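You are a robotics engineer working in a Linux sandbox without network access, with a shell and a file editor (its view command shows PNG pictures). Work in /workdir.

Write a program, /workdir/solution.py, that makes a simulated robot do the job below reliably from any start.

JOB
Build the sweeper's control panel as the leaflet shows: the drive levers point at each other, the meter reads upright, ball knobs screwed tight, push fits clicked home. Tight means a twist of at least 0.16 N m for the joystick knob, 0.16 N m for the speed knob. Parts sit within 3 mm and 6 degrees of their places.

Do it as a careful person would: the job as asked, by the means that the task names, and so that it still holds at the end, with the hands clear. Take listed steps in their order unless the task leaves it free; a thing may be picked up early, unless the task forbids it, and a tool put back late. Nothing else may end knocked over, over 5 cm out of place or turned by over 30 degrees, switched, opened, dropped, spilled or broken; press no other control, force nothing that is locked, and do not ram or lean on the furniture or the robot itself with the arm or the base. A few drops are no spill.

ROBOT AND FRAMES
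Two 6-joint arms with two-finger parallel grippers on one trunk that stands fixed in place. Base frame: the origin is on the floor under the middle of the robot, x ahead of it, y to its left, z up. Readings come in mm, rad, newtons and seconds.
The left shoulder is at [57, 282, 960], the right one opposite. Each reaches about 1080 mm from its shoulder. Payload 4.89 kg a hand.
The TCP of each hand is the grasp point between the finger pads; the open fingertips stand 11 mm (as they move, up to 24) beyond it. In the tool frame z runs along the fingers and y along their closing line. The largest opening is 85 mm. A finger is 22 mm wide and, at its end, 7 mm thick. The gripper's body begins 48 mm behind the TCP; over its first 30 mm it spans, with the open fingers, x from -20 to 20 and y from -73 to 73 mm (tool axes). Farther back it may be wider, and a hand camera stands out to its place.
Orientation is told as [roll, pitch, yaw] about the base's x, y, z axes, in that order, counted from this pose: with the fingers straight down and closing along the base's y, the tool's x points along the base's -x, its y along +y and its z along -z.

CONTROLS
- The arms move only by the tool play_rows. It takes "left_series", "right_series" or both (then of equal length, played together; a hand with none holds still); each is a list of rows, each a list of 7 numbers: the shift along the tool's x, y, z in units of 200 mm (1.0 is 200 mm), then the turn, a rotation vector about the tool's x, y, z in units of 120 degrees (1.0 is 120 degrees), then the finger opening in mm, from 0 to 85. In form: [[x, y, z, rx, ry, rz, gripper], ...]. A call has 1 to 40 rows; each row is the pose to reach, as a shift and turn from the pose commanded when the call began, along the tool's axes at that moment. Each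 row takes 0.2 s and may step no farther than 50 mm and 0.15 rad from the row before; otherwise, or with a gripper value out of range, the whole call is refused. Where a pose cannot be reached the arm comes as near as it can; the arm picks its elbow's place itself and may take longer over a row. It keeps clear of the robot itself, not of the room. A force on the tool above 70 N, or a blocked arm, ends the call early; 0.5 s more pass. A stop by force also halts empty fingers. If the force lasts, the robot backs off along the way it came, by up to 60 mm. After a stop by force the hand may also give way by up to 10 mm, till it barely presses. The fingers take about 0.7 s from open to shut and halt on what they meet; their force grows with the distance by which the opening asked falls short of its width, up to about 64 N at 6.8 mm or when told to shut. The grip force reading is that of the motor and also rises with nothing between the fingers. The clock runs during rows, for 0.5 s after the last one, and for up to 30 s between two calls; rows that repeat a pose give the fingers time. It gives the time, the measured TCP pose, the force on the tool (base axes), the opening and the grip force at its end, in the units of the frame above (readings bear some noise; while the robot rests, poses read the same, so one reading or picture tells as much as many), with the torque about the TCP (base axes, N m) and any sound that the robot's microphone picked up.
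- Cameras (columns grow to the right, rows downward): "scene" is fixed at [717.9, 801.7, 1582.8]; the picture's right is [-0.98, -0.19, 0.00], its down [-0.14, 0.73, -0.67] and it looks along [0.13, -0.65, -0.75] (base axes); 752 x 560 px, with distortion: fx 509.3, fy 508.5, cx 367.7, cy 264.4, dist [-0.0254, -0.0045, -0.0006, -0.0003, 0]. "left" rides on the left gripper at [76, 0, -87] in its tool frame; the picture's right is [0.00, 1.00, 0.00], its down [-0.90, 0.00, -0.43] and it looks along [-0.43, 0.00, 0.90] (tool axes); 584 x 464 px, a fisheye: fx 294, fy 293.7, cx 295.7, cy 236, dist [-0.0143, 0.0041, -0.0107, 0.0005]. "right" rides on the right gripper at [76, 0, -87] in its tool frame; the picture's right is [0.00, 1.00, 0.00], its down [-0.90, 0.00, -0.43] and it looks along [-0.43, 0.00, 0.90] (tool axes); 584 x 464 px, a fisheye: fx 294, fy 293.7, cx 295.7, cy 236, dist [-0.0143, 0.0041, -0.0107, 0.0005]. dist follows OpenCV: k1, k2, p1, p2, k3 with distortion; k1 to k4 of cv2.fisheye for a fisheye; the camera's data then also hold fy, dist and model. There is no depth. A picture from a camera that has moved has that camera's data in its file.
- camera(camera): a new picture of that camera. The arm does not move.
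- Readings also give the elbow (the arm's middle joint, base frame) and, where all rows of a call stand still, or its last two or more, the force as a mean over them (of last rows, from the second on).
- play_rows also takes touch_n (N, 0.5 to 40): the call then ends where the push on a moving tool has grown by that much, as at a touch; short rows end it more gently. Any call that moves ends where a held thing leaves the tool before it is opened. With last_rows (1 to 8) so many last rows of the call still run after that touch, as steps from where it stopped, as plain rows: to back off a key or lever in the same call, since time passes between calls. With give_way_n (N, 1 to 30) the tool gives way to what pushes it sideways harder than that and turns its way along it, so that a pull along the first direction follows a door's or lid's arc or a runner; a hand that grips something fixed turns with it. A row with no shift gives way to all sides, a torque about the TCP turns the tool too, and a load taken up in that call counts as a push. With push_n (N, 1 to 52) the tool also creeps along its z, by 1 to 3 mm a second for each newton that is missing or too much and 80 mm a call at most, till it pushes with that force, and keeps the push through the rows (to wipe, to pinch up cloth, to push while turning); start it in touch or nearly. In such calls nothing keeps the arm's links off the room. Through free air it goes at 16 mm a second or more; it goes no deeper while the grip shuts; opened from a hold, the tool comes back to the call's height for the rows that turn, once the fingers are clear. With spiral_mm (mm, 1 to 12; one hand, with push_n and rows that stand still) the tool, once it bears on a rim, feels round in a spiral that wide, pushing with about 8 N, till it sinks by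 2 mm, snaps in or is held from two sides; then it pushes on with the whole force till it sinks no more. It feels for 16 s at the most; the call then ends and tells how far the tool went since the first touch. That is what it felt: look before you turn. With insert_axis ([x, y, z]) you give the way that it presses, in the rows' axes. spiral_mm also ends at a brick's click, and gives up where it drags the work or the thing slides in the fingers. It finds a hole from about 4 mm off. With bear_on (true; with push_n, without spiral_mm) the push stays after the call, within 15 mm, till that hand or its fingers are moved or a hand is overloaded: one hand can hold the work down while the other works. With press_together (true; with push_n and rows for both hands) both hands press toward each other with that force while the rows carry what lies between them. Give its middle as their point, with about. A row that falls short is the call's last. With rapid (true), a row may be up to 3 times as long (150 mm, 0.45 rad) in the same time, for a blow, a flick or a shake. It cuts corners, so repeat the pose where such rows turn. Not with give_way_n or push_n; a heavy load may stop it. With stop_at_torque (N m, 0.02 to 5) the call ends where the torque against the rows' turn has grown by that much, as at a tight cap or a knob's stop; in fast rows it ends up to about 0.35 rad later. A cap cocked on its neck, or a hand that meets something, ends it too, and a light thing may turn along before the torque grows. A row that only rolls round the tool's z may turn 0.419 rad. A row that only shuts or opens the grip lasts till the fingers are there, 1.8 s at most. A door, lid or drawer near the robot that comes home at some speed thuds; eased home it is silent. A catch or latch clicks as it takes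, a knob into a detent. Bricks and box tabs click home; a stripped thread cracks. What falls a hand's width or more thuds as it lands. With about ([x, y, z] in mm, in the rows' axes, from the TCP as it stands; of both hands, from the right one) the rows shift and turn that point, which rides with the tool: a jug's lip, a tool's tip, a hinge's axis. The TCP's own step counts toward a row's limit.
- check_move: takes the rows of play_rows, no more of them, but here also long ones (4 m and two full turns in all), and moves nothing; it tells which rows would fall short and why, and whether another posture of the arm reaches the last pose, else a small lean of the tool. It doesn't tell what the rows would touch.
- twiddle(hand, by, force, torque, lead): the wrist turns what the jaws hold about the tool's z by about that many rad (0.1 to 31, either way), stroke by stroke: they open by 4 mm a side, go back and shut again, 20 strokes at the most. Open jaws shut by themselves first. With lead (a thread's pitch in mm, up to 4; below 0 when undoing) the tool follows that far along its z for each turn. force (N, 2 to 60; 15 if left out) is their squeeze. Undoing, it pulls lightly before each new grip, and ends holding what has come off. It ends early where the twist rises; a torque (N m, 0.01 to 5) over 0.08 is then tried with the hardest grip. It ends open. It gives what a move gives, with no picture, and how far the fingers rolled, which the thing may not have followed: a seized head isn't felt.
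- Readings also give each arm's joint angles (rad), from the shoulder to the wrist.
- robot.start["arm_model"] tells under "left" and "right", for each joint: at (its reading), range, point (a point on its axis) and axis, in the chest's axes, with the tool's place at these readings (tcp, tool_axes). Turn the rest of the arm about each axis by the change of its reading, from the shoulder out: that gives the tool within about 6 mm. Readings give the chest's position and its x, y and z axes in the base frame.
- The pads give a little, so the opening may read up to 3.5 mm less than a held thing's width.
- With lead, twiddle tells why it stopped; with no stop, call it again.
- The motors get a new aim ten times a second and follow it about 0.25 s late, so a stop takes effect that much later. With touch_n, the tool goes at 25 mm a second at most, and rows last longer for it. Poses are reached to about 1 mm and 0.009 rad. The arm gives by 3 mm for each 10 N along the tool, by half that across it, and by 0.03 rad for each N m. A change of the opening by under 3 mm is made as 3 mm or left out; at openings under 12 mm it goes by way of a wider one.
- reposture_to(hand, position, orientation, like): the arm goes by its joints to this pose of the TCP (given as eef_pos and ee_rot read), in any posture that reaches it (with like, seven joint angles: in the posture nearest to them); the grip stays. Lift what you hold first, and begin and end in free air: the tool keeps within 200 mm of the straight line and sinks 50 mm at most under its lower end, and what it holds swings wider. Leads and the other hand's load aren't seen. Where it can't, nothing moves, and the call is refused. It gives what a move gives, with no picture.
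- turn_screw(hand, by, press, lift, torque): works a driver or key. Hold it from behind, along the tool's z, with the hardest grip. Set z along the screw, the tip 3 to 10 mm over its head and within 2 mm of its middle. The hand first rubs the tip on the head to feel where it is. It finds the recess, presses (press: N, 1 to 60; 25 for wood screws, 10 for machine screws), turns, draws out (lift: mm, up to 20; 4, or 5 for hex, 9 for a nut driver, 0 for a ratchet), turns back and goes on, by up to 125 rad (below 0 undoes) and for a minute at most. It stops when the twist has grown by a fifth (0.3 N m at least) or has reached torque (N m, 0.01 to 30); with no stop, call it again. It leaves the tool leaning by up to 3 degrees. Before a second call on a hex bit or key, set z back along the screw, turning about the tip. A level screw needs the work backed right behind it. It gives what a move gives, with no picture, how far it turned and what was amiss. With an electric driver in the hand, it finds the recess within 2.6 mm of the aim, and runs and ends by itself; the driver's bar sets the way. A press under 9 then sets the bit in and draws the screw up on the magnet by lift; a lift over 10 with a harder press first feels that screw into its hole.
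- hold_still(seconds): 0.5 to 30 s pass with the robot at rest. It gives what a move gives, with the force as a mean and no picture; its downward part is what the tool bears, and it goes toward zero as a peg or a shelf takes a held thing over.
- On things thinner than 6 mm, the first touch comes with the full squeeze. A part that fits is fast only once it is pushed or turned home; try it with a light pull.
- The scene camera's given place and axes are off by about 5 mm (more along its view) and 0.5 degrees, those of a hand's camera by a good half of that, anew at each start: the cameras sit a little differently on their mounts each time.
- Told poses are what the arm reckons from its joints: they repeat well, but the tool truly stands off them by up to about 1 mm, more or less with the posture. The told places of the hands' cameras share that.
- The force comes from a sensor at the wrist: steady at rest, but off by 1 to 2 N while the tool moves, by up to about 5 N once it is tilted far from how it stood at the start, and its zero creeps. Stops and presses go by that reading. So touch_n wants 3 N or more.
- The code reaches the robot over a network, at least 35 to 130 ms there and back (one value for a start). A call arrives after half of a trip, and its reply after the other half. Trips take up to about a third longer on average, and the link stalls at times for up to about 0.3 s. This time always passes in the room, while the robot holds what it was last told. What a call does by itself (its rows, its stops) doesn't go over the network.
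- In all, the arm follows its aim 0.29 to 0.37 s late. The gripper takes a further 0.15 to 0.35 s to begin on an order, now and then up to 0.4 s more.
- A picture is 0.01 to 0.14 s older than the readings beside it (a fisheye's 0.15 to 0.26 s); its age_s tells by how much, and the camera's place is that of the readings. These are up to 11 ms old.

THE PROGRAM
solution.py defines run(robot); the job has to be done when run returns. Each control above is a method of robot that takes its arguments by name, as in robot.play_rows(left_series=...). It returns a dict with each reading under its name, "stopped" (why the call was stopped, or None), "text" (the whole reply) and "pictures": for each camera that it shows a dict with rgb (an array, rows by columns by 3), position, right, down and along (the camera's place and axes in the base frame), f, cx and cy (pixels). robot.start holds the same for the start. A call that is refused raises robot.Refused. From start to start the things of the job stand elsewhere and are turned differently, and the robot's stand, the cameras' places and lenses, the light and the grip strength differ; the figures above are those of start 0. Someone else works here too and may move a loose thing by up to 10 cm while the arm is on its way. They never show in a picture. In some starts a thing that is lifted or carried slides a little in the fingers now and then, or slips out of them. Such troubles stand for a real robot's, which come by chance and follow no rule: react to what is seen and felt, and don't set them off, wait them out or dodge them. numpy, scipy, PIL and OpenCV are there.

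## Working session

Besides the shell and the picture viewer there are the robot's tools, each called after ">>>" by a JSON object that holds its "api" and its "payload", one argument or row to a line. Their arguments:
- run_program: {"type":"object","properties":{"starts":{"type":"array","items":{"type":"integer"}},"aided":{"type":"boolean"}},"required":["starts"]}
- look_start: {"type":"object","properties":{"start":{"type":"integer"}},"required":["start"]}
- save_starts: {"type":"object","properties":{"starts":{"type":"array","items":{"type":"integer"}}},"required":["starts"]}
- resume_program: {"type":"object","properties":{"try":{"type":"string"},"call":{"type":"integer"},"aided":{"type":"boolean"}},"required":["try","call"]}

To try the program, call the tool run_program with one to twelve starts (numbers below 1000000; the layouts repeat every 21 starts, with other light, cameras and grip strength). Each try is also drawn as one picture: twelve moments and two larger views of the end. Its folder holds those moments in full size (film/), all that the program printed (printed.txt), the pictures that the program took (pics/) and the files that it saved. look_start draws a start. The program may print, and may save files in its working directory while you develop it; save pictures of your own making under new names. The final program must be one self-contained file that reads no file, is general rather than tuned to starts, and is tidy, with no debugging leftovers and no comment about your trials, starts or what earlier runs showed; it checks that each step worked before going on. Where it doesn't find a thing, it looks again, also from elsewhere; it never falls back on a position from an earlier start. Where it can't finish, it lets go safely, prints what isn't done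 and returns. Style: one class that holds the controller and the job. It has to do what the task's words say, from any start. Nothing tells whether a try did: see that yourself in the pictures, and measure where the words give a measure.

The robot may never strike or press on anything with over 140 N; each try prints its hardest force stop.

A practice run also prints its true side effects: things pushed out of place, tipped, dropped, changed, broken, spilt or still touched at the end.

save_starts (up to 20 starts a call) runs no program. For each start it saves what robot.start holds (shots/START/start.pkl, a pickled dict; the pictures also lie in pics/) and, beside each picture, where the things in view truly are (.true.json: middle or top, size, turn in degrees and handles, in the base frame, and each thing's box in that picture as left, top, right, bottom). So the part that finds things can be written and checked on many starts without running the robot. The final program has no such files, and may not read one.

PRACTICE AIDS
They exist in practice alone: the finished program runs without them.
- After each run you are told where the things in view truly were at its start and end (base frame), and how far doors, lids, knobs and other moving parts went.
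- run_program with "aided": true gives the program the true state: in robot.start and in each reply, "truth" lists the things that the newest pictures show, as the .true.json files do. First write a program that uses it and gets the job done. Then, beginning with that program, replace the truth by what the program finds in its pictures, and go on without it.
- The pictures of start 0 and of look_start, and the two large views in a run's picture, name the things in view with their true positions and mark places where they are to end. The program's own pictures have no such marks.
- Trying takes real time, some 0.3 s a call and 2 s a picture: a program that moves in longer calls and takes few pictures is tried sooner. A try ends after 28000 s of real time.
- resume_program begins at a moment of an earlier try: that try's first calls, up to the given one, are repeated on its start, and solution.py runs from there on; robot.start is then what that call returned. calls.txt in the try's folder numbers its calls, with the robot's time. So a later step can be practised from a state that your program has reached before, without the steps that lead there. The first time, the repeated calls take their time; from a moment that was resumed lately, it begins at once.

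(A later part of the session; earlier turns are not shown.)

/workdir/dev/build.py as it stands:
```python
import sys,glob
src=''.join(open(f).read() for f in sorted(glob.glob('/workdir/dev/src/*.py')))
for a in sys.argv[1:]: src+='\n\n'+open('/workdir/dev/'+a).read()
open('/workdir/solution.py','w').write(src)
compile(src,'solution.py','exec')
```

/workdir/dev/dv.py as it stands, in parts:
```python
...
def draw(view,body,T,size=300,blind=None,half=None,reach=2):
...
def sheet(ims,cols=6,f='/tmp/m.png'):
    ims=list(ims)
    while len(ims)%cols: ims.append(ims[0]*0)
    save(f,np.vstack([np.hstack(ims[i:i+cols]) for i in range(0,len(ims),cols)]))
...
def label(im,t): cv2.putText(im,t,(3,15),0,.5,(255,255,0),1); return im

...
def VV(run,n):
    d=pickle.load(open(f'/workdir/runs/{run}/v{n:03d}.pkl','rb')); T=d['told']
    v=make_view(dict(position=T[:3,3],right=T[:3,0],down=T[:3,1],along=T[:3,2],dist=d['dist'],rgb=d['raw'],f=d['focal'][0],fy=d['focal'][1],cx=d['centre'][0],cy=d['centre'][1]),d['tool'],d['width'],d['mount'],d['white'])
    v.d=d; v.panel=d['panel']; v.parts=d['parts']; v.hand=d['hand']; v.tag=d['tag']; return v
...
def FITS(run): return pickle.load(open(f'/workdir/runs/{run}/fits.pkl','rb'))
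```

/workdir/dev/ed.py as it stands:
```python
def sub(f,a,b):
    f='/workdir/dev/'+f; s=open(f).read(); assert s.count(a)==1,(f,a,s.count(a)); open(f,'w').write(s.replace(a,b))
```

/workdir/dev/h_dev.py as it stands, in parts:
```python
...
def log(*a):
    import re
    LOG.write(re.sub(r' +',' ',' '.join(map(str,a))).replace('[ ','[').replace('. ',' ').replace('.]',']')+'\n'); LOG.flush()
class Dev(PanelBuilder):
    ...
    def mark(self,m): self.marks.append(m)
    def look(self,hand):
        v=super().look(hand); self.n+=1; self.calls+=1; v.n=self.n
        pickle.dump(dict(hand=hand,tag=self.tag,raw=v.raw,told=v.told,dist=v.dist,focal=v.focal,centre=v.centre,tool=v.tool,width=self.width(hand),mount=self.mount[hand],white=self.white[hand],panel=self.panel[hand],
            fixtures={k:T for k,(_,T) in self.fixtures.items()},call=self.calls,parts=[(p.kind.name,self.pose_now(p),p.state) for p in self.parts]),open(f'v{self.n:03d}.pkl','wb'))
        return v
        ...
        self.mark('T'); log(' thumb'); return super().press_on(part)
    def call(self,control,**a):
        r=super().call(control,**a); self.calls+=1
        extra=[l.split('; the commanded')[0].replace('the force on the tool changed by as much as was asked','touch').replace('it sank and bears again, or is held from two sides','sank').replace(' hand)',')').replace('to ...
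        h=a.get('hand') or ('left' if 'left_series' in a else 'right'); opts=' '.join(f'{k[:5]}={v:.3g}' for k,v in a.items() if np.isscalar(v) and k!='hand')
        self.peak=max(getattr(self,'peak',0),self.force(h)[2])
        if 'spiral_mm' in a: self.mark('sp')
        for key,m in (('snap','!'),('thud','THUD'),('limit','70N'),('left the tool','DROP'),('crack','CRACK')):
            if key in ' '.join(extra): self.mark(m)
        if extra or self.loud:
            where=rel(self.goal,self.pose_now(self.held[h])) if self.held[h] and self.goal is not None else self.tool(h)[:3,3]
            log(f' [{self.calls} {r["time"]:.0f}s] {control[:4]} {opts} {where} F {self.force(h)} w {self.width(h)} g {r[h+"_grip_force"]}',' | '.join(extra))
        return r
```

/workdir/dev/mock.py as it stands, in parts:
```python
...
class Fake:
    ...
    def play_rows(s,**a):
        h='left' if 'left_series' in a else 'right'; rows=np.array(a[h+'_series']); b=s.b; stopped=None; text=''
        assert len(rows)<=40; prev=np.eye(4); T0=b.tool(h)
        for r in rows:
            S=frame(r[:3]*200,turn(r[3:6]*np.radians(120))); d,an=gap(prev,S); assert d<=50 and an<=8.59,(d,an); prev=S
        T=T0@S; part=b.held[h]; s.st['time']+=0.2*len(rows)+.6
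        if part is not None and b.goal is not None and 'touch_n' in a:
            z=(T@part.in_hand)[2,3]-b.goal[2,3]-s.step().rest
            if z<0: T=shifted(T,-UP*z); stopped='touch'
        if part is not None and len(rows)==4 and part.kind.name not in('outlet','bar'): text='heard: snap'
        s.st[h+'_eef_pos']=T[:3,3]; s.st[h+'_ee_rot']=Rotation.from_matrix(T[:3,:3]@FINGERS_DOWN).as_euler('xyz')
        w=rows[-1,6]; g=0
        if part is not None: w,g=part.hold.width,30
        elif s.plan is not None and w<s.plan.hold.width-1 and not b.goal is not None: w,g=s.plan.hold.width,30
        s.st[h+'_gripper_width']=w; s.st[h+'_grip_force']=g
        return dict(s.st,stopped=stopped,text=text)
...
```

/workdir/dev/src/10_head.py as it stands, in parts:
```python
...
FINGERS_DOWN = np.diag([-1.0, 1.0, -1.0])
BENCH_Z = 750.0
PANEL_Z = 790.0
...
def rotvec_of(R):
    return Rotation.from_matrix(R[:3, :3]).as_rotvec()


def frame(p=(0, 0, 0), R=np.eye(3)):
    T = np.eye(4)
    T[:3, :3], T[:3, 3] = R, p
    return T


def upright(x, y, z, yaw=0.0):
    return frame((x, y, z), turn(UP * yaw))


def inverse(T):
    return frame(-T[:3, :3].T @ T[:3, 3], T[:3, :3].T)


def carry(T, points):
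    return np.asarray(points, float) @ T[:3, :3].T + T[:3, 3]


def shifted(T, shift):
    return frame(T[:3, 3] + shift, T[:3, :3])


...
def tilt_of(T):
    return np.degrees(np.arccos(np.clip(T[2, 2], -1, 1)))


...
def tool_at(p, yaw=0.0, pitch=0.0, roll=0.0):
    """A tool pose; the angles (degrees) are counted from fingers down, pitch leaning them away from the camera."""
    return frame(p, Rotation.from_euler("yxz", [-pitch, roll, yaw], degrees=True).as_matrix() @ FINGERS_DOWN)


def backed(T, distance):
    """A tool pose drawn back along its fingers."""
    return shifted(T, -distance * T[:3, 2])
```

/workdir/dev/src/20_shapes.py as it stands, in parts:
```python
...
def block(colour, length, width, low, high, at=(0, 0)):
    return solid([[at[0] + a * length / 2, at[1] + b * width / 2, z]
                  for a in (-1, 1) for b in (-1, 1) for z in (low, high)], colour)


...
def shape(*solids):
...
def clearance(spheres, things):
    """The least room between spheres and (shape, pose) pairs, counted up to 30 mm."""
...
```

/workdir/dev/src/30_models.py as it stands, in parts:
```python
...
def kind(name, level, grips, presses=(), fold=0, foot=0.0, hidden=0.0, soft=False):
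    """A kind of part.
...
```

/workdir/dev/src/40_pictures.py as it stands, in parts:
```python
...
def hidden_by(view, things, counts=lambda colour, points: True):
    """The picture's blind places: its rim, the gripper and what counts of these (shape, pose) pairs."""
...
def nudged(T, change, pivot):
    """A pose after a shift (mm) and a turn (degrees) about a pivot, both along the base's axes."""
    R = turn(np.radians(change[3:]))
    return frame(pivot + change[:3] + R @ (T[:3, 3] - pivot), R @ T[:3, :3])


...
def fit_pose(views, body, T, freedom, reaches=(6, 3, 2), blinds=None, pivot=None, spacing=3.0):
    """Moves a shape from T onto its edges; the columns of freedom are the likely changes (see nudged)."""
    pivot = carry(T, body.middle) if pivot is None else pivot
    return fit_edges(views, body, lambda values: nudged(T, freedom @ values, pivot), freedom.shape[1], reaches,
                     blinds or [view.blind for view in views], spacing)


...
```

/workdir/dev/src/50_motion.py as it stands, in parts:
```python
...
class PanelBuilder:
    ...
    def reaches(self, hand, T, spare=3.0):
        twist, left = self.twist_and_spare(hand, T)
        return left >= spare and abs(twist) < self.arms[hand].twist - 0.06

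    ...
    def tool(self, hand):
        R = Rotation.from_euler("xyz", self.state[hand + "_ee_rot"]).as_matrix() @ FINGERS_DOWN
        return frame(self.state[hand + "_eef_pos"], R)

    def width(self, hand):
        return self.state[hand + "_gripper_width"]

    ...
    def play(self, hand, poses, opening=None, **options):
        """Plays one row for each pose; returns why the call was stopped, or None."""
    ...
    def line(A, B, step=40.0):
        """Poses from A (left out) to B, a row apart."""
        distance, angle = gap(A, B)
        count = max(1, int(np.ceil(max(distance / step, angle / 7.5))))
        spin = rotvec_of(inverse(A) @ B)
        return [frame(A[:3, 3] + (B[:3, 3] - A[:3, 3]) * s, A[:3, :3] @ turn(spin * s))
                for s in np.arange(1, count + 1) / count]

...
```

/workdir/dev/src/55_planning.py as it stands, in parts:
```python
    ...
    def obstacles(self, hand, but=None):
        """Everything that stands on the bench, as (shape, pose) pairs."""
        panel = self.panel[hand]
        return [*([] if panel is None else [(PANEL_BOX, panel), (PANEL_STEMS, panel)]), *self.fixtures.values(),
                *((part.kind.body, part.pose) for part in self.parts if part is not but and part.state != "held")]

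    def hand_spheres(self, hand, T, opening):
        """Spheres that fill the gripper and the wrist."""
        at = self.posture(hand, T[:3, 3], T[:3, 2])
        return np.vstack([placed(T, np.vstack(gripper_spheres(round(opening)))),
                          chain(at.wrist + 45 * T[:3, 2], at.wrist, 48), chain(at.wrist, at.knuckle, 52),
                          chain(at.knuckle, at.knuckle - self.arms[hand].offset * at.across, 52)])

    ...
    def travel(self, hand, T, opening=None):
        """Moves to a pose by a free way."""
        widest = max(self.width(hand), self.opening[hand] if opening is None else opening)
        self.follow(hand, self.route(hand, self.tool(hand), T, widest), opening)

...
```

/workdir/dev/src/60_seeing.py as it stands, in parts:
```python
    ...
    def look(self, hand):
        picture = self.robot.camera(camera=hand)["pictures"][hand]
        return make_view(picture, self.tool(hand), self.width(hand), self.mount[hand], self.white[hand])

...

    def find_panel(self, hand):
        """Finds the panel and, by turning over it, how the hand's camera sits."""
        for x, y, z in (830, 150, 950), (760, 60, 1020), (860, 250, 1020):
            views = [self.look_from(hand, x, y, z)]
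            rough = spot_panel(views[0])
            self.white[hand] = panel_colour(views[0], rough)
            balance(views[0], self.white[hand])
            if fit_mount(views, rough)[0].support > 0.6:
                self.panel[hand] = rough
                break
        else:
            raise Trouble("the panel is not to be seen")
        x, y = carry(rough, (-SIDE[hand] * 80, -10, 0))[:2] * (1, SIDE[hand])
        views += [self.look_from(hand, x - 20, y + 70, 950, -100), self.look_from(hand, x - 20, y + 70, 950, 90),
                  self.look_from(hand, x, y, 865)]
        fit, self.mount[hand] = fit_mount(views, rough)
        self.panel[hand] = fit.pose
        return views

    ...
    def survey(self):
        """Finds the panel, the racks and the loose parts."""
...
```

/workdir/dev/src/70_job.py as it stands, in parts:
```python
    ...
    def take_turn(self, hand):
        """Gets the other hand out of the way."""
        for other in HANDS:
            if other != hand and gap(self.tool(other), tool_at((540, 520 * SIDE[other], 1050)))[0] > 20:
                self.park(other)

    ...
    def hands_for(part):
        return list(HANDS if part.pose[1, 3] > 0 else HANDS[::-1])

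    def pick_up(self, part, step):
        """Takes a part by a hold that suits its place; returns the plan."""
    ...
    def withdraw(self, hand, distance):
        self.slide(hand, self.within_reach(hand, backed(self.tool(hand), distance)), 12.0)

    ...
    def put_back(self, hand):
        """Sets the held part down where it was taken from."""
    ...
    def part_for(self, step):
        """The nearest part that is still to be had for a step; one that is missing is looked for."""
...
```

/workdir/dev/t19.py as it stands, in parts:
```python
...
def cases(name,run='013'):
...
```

```bash
cd /workdir/dev; cat > t26.py <<'E'
from dv import *
run='017_start55'; F={f[2]:f for f in FITS(run)}
v0=VV(run,63); H0=inverse(v0.tool)@F[63][4]; body=SHAPES['lever']
print('in hand',H0)
ims=[]
for n in (63,64,65):
    v=VV(run,n); T=v.tool@H0; R=v.tool[:3,:3]; pivot=carry(T,(0,0,90)); res=[]
    bl=hidden_by(v,[(SHAPES[k],X) for k,X,s in v.parts if s!='held'],lambda c,p:c=='black')
    for slid in (0,4.5,9):
        for a in range(0,31,5):
            X=shifted(nudged(T,np.r_[0,0,0,T[:3,1]*a],pivot),-UP*slid)
            fr=np.block([[R*(1.5,.7,2),np.zeros((3,4))],[np.zeros((3,3)),R*(.5,3,.5),2*T[:3,2:3]]])
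            f=fit_pose([v],body,X,fr,(10,5,3,2),[bl],pivot); D=inverse(T)@f.pose
            res.append((f.support,slid,a,carry(D,(0,0,90))-(0,0,90),np.degrees(rotvec_of(D)),D[:3,3],f))
    res.sort(key=lambda r:-r[0])
    for r in res[:4]: print(n,round(r[0],2),r[-1].seen,*r[1:-1])
    ims.append(draw(v,body,res[0][-1].pose,480,bl,half=200))
sheet(ims,3)
E
python t26.py
```

```text
in hand [[  1.     0.     0.    -0.84]
 [  0.    -1.    -0.     0.1 ]
 [  0.     0.    -1.   106.69]
 [  0.     0.     0.     1.  ]]
63 0.86 138 9 0 [ -0.95  -0.28 -13.07] [ 0.07  4.29 -0.18] [ -7.69  -0.16 -12.82]
63 0.82 133 9 5 [  0.13  -0.13 -11.66] [ 0.05  5.37 -0.29] [ -8.3   -0.03 -11.26]
63 0.75 132 9 10 [ 0.59  0.15 -9.99] [ 0.01  6.59 -0.5 ] [-9.74  0.22 -9.4 ]
63 0.71 130 9 15 [ 1.25  0.36 -8.49] [ 0.01  7.85 -0.66] [-11.04   0.45  -7.65]
64 0.92 138 9 0 [ -2.5   -0.87 -13.71] [0.18 9.39 0.64] [-17.19  -0.67 -12.51]
64 0.9 134 9 5 [ -1.82  -0.76 -12.59] [ 0.14 10.24  0.56] [-17.82  -0.61 -11.15]
64 0.84 135 9 10 [ -1.11  -0.61 -11.34] [ 0.1  11.2   0.45] [-18.6   -0.52  -9.63]
64 0.78 136 9 15 [-0.4  -0.43 -9.95] [ 0.07 12.34  0.32] [-19.64  -0.38  -7.87]
65 0.91 144 9 10 [ -0.29  -0.85 -12.54] [ 0.05 13.83  2.12] [-21.8   -1.17  -9.93]
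65 0.89 141 9 15 [  0.27  -0.8  -11.41] [-0.07 14.79  2.06] [-22.69  -1.32  -8.43]
65 0.85 144 9 20 [  0.91  -0.71 -10.24] [-0.18 15.93  1.98] [-23.77  -1.42  -6.79]
65 0.83 140 4.5 15 [ 1.76 -0.53 -8.83] [-0.16 16.69  1.92] [-24.09  -1.22  -5.03]
```

View /tmp/m.png

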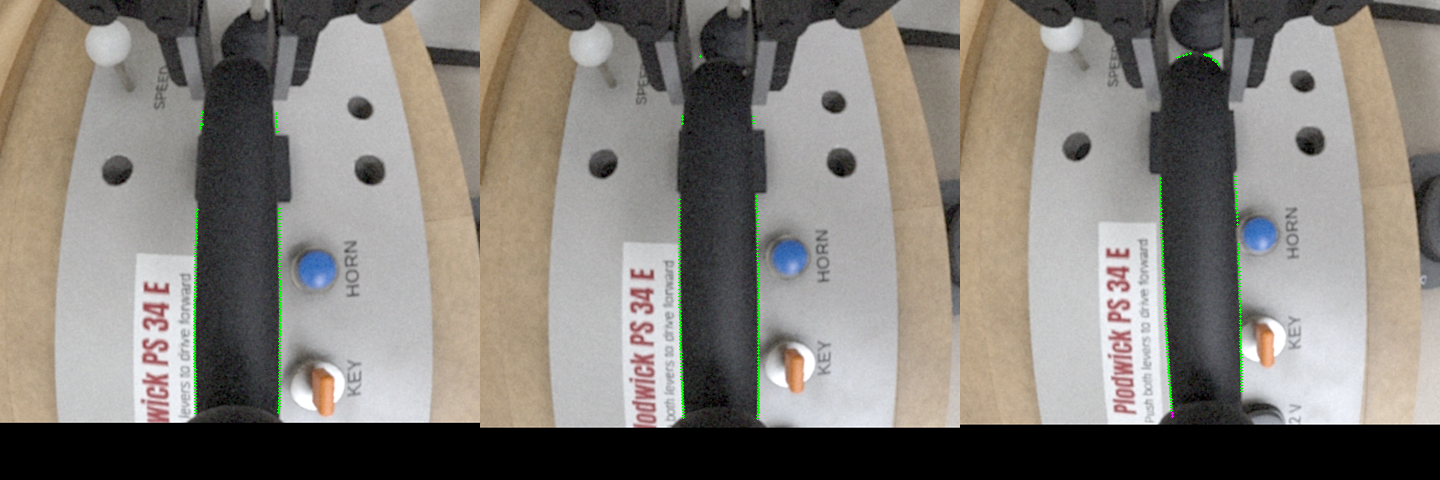

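```bash
cd /workdir/dev; cat > t27.py <<'E'
from dv import *
from t19 import cases
rng=np.random.default_rng(0); ims=[]
body=SHAPES['lever']; stats={}
for c in cases('drive lever','013')+cases('drive lever','017'):
    v=c.v; H=inverse(c.true)@v.tool; R=v.tool[:3,:3]
    pivot=carry(v.tool,(0,0,12))
    bl=hidden_by(v,[(SHAPES[k],X) for k,X,s in v.parts if s!='held'],lambda c,p:c=='black')
    fr=np.block([[R*(4,.7,10),np.zeros((3,4))],[np.zeros((3,3)),R*(.5,8,.5),2*c.true[:3,2:3]]])
    f=fit_pose([v],body,c.true,fr,(6,4,3,2,2),[bl],pivot); D=inverse(c.true)@f.pose
    J=np.column_stack([(inverse(c.true)@nudged(c.true,q*.01,pivot))[:3,3]*100 for q in fr.T]); sd=np.sqrt(np.diag(J@f.spread@J.T))
    k=(int(round(np.degrees(np.arctan2(H[1,0],H[0,0]))/15)*15)%360,int(round(180-tilt_of(H))),int(round(H[2,3])))
    stats.setdefault(k,[]).append(np.r_[D[:3,3],np.degrees(rotvec_of(D))[1],sd,f.support,f.seen,c.sp])
    if len(stats[k])==1: ims.append(label(draw(v,body,f.pose,360,bl,half=200),str(k)))
for k,s in stats.items(): print('cam azimuth,tilt,z',k,len(s),'mean',np.mean(s,0),'sd',np.std(s,0)[:4])
sheet(ims,4)
E
python t27.py
```

```text
cam azimuth,tilt,z (0, 0, 105) 1 mean [ -2.84   0.11   0.61   1.18   0.49   0.94   0.67   0.93 205.     0.  ] sd [0. 0. 0. 0.]
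cam azimuth,tilt,z (180, 0, 107) 2 mean [ 0.02  0.16  1.12 -0.28  3.55  0.45  2.22  0.92 34.5   0.5 ] sd [1.16 0.1  1.13 0.5 ]
cam azimuth,tilt,z (0, 4, 117) 1 mean [ -1.95   0.35   0.22   0.54   0.64   0.47   0.21   0.91 168.     0.  ] sd [0. 0. 0. 0.]
cam azimuth,tilt,z (180, 0, 106) 3 mean [-0.61 -0.01  0.58  0.62  2.81  0.42  1.4   0.97 35.    0.  ] sd [0.33 0.38 0.22 0.25]
cam azimuth,tilt,z (0, 9, 117) 2 mean [ -0.36   0.14  -0.03   0.15   0.53   0.47   0.17   0.89 196.5    0.  ] sd [0.23 0.1  0.   0.22]
cam azimuth,tilt,z (210, 30, 92) 3 mean [-0.22  0.06  1.46 -0.2   3.22  1.89  1.13  0.93 55.    0.  ] sd [0.16 0.25 0.4  0.37]
cam azimuth,tilt,z (180, 13, 117) 3 mean [ 2.27 -0.33  0.04 -1.15  1.17  0.63  1.36  0.83 40.    1.  ] sd [2.17 0.32 0.91 1.3 ]
cam azimuth,tilt,z (180, 4, 107) 1 mean [ 3.33  1.   -0.45 -1.78  5.21  0.54  2.68  0.58 34.    2.  ] sd [0. 0. 0. 0.]
cam azimuth,tilt,z (0, 5, 117) 4 mean [ -1.29  -0.15   0.1    0.5    0.56   0.83   0.23   0.91 183.5    0.  ] sd [0.43 0.31 0.07 0.21]
cam azimuth,tilt,z (0, 0, 107) 1 mean [ -1.77   0.15   0.2    0.41   0.52   0.98   0.7    0.96 183.     0.  ] sd [0. 0. 0. 0.]
cam azimuth,tilt,z (180, 15, 116) 1 mean [ 1.32  0.53 -0.7  -1.    1.    0.64  1.2   0.85 40.    1.  ] sd [0. 0. 0. 0.]
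cam azimuth,tilt,z (0, 0, 106) 2 mean [ -1.93   0.02   0.44   0.71   0.74   1.     0.94   0.97 164.5    0.  ] sd [0.55 0.2  0.3  0.47]
cam azimuth,tilt,z (0, 1, 105) 1 mean [ -1.54   0.07   0.28   0.81   0.65   0.99   0.89   0.94 190.     0.  ] sd [0. 0. 0. 0.]
cam azimuth,tilt,z (0, 3, 106) 1 mean [ -1.49  -0.53   0.67   0.75   0.66   0.93   1.17   0.92 166.     0.  ] sd [0. 0. 0. 0.]
cam azimuth,tilt,z (210, 30, 93) 1 mean [-0.04 -0.22  1.76  0.17  3.66  2.12  1.45  0.97 48.    0.  ] sd [0. 0. 0. 0.]
cam azimuth,tilt,z (0, 6, 106) 1 mean [  4.1   -0.62  -4.25  -3.62   0.78   1.01   2.9    0.24 169.     1.  ] sd [0. 0. 0. 0.]
cam azimuth,tilt,z (180, 20, 116) 1 mean [-0.26  0.15  0.79  0.21  0.97  0.54  1.16  0.85 45.    0.  ] sd [0. 0. 0. 0.]
cam azimuth,tilt,z (0, 5, 107) 1 mean [ -0.    -0.09  -0.04  -0.03   0.56   1.     0.74   0.95 199.     0.  ] sd [0. 0. 0. 0.]
cam azimuth,tilt,z (180, 15, 117) 1 mean [-0.75 -0.15  1.26  0.74  1.    0.54  1.14  0.91 44.    0.  ] sd [0. 0. 0. 0.]
cam azimuth,tilt,z (180, 2, 107) 1 mean [ 0.92  0.13 -1.24 -1.41  3.65  0.47  1.88  0.97 29.    2.  ] sd [0. 0. 0. 0.]
cam azimuth,tilt,z (0, 1, 106) 2 mean [ -1.81   0.14   0.21   0.71   0.67   0.98   0.84   0.91 176.5    0.  ] sd [0.17 0.21 0.08 0.11]
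cam azimuth,tilt,z (0, 10, 118) 2 mean [  0.37  -0.54  -0.    -0.06   0.53   0.43   0.17   0.87 183.5    0.  ] sd [0.31 0.03 0.02 0.06]
cam azimuth,tilt,z (180, 20, 117) 1 mean [-2.54  0.22  1.23  1.57  1.12  0.65  1.38  0.81 39.    0.  ] sd [0. 0. 0. 0.]
```

View /tmp/m.png

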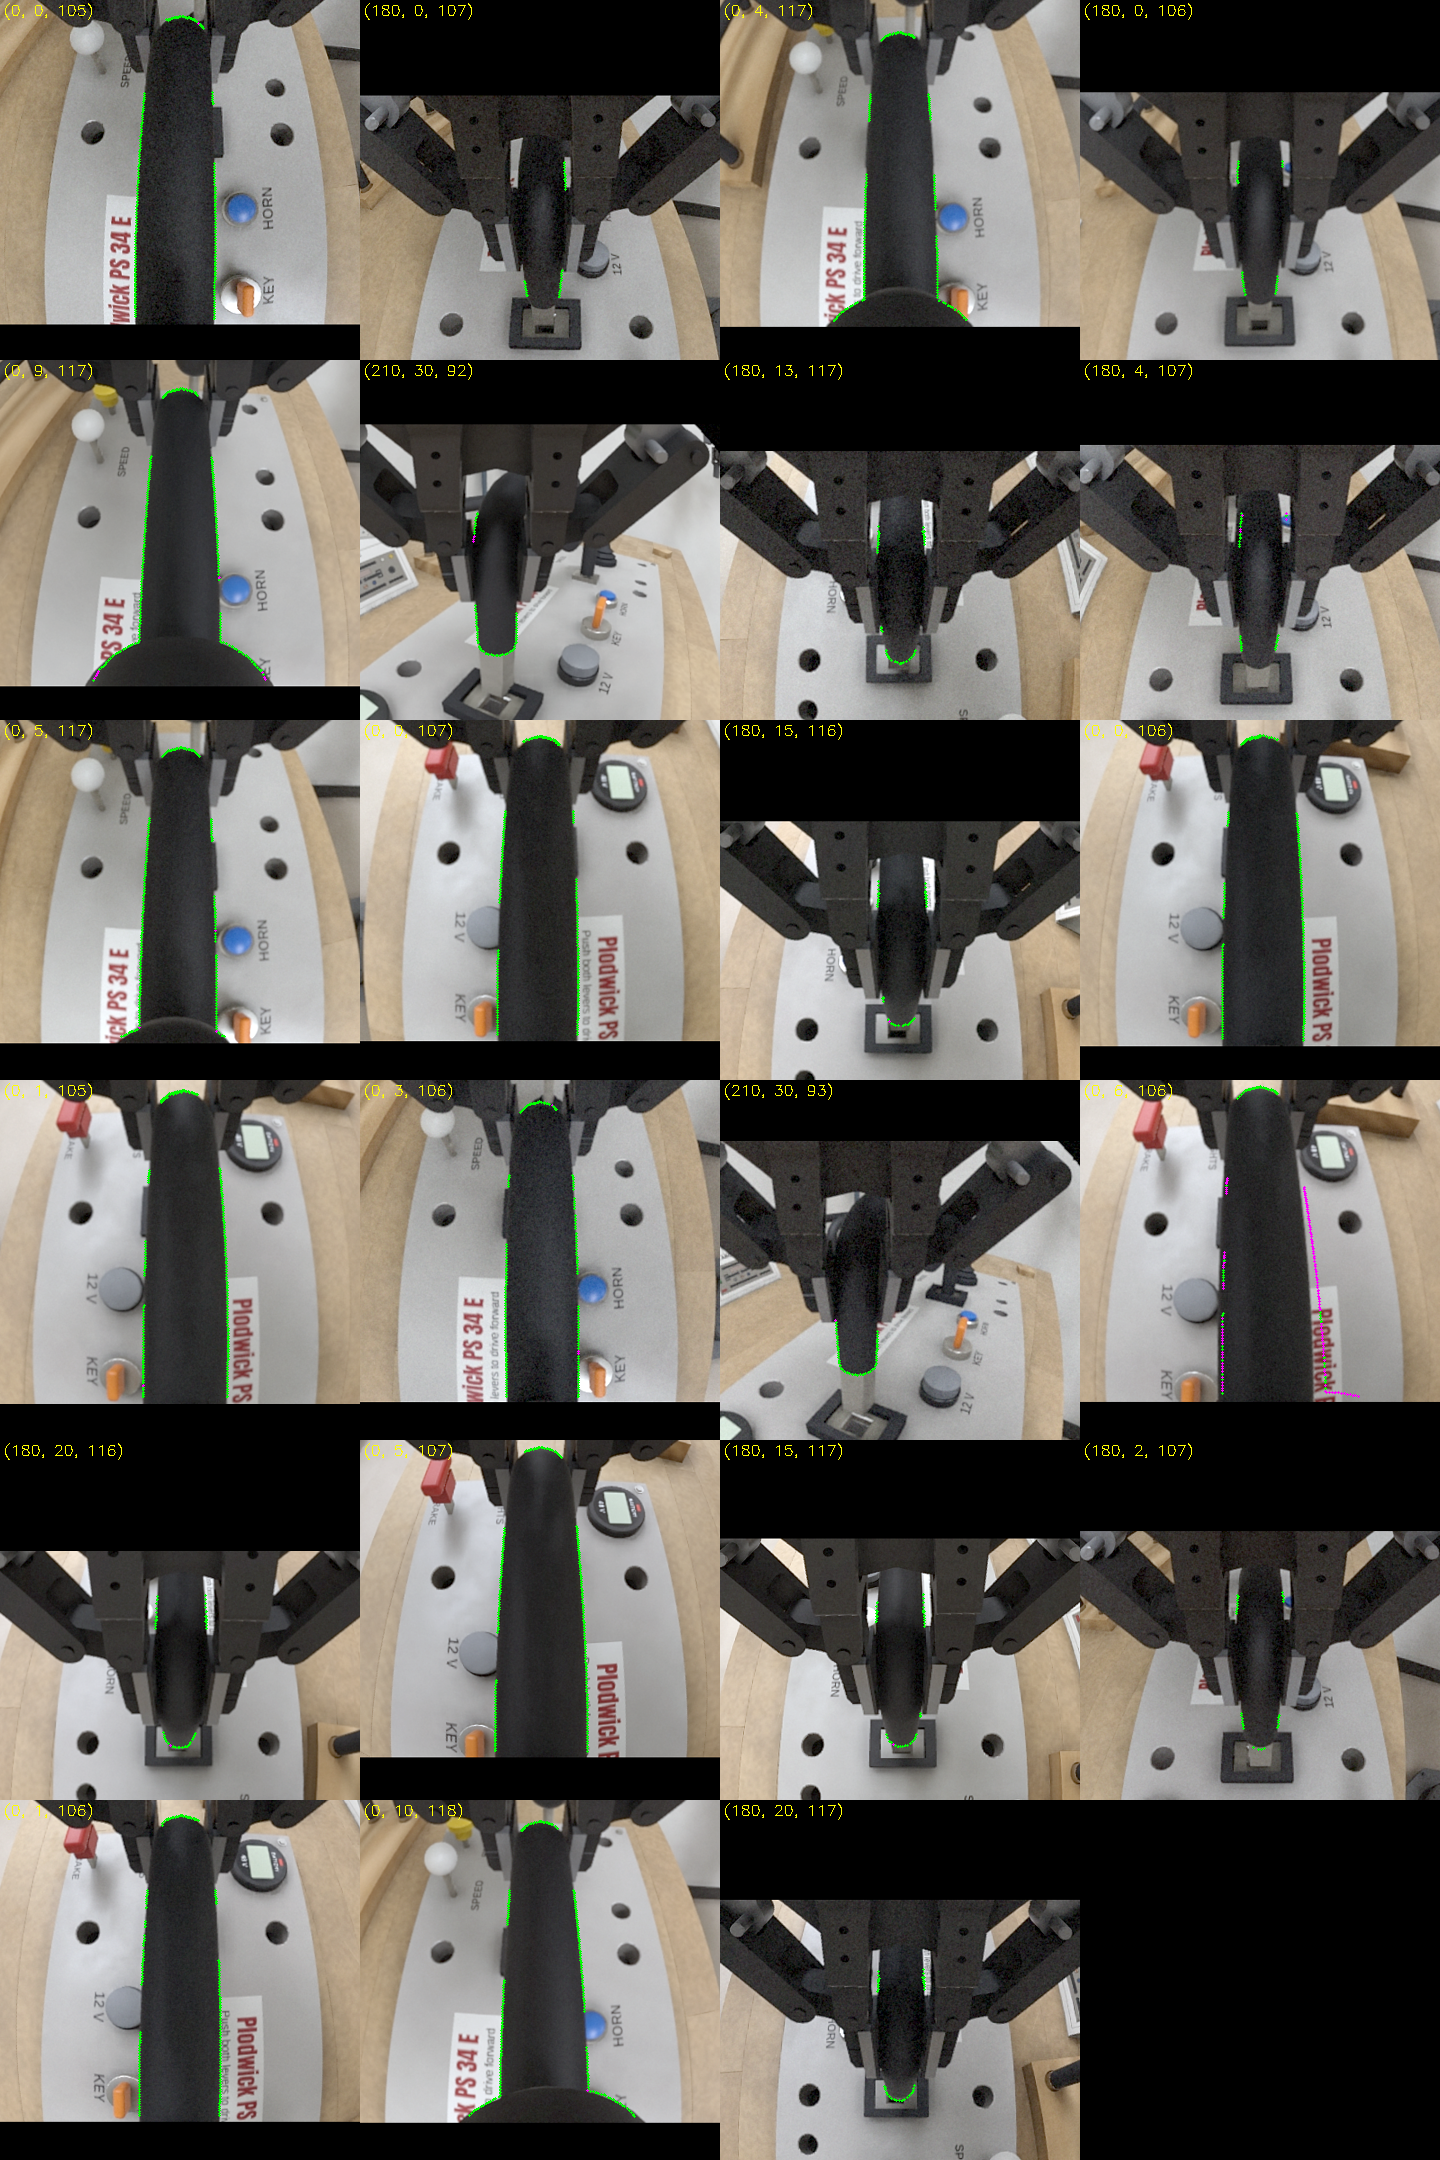

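```bash
cd /workdir/dev
python - <<'E'
from ed import sub
sub('src/10_head.py','BENCH_Z = 750.0','CAMERA = np.array([76.0, 0.0, -87.0])\nBENCH_Z = 750.0')
sub('src/10_head.py','''def backed(T, distance):''','''def gazing(point, heading, lean, distance):
    """A tool pose whose camera sees a point beside the fingers, looking at this lean (degrees) from straight down."""
    R = tool_at(point, heading, lean - 10)[:3, :3]
    return frame(point - distance * tool_at(point, heading, lean)[:3, 2] - R @ CAMERA, R)


def backed(T, distance):''')
sub('src/60_seeing.py','''    def find_panel(self, hand):''','''    def viewpoints(self, hand, point, count=3, leans=(25, 35, 45, 55), distances=(230, 290, 360)):
        """Free poses from which a hand sees a point, from sides as different as can be had."""
        things, options, chosen = self.obstacles(hand), [], []
        for heading, lean, distance in product(range(-135, 136, 15), leans, distances):
            T = gazing(point, heading, lean, distance)
            if self.reaches(hand, T, 10) and clearance(self.hand_spheres(hand, T, 85), things) > 20:
                cost = (lean - leans[0]) / 3 + (distance - distances[0]) / 6 + abs(heading) / 40
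                options.append(Record(pose=T, sight=tool_at(point, heading, lean)[:3, 2], cost=cost, heading=heading))

        def merit(option):
            return min([np.degrees(np.arccos(min(1, option.sight @ other.sight))) for other in chosen] + [55]) - option.cost

        while options and len(chosen) < count:
            chosen.append(max(options, key=merit))
        return [option.pose for option in sorted(chosen, key=lambda option: option.heading)]

    def look_round(self, hand, point, **options):
        """Takes pictures of a point from several sides."""
        self.take_turn(hand)
        views = []
        for T in self.viewpoints(hand, point, **options):
            self.travel(hand, T, 85)
            views.append(self.look(hand))
        return views

    def find_panel(self, hand):''')
sub('h_dev.py','''        v=super().look(hand); self.n+=1; self.calls+=1; v.n=self.n
        pickle.dump(dict(hand=hand,''','''        cam=self.robot.camera; got={}
        class R:
            def camera(_,camera): got.update(cam(camera=camera)); return got
        real,self.robot=self.robot,R()
        try: v=super().look(hand)
        finally: self.robot=real
        self.n+=1; self.calls+=1; v.n=self.n; v.truth=self.truth=got.get('truth')
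        pickle.dump(dict(truth=v.truth,hand=hand,''')
sub('h_dev.py','''    def call(self,control,**a):
        r=super()''','''    drop=None
    def follow(self,hand,path,opening=None,rest=1):
        if self.drop is not None and self.held[hand] is not None:
            rows,last=[],self.tool(hand)
            for T in path: rows+=self.line(last,T,25.0); last=T
            k=int(self.drop*len(rows)); self.drop=None; first=max(k-2,0)
            if first: super().follow(hand,rows[:first],rest=0)
            self.open_from=k-first; self.mark('forced'); rows=rows[first:k+4]
            self.play(hand,self.line(self.tool(hand),rows[0],48.0)+rows[1:]+rows[-1:]*2)
        super().follow(hand,path,opening,rest)
    open_from=None
    def call(self,control,**a):
        if self.open_from is not None:
            h='left' if 'left_series' in a else 'right'; self.opening[h]=min(85,self.width(h)+16+10*self.held[h].kind.soft)
            for row in a[h+'_series'][self.open_from:]: row[6]=self.opening[h]
            self.open_from=None
        r=super()''')
E
cat > h_exp7.py <<'E'
TN={'light':'light switch','meter':'battery meter','horn':'horn button','lock':'key switch','outlet':'power outlet','key':'ignition key','cover':'outlet cover','boot':'joystick boot','seal':'lever seal','speed':'speed knob','joystick':'joystick knob','brake':'brake handle','broom':'broom knob','lever':'drive lever','rest':'hand rest','bar':'grab bar'}
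def run(robot):
    b=Dev(robot); out=[]; seed=int(abs(sum(robot.start['right_eef_pos']))*10); rng=np.random.default_rng(seed); cases=[]
    b.survey()
    for st in LEAFLET:
        name=st.kind.name; b.tag=st.name; b.marks=[]; b.goal=None
        p=0.9 if name in('speed','joystick','lock') else 0.6 if st.kind.hidden>20 else 0.45
        if rng.random()>p: continue
        log('==',st.name,b.calls,round(b.state['time']))
        try:
            part=b.part_for(st); plan=b.pick_up(part,st); h=plan.hand; b.drop=rng.random()**1.3
            b.aim(h,plan.goal,st); b.put_back(h)
        except (Trouble,robot.Refused) as e:
            log(' TROUBLE',e); b.drop=None
            if part.state!='dropped': out.append(f'{name}:<{e}>'); continue
            b.parts=[q for q in b.parts if q is not part]; where=carry(part.pose,part.kind.body.middle); where[2]=780
            try:
                b.withdraw(h,15); h=b.hands_for(part)[0]; vs=b.look_round(h,where)
                tr=[t for v in vs for t in v.truth or [] if t['name']==TN[name] and not any(q.kind is part.kind and np.hypot(*(carry(q.pose,q.kind.body.middle)-t['centre'])[:2])<14 for q in b.parts) and not any(np.hypot(*np.subtract(c['truth']['centre'],t['centre'])[:2])<3 for c in cases if c['truth'])]
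                t=tr[0] if tr else None; more=[]
                if t:
                    c=np.array(t['centre'],float); lo,hi=t['foot_top_z']; s=t['size']
                    if name in('speed','joystick'): more=b.look_round(h,c,count=4,leans=(40,50),distances=(170,200))
                    elif np.hypot(*(c-where)[:2])>70: more=b.look_round(h,c)
                    b.fixtures[st.name]=shape(block('wood',max(s[:2]) if hi-lo>40 else s[0],s[1],lo,hi)),upright(*c[:2],0,np.radians(t['yaw']))
                cases.append(dict(name=name,views=[v.n for v in vs],more=[v.n for v in more],last=part.pose,truth=t)); pickle.dump(cases,open('cases.pkl','wb'))
                out.append(name+(f'{np.hypot(*(c-where)[:2]):.0f}' if t else '?'))
            except (Trouble,robot.Refused) as e: out.append(f'{name}:<<{e}>>')
    print(' '.join(out))
E
python build.py h_dev.py h_exp7.py; sed -i 's/        if part is not None: w,g=part.hold.width,30/        if part is not None and w<part.hold.width+5: w,g=part.hold.width,30\n        elif part is not None: pass/' mock.py; time python mock.py 3 5
```

```text
lock? cover? boot? seal? speed? joystick? broom? lever? bar?
3 sim 268 cpu 13
lock? cover? boot? seal? speed? joystick? broom? lever? bar?
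5 sim 269 cpu 12
real	0m26.359s
user	0m26.307s
sys	0m0.188s
```

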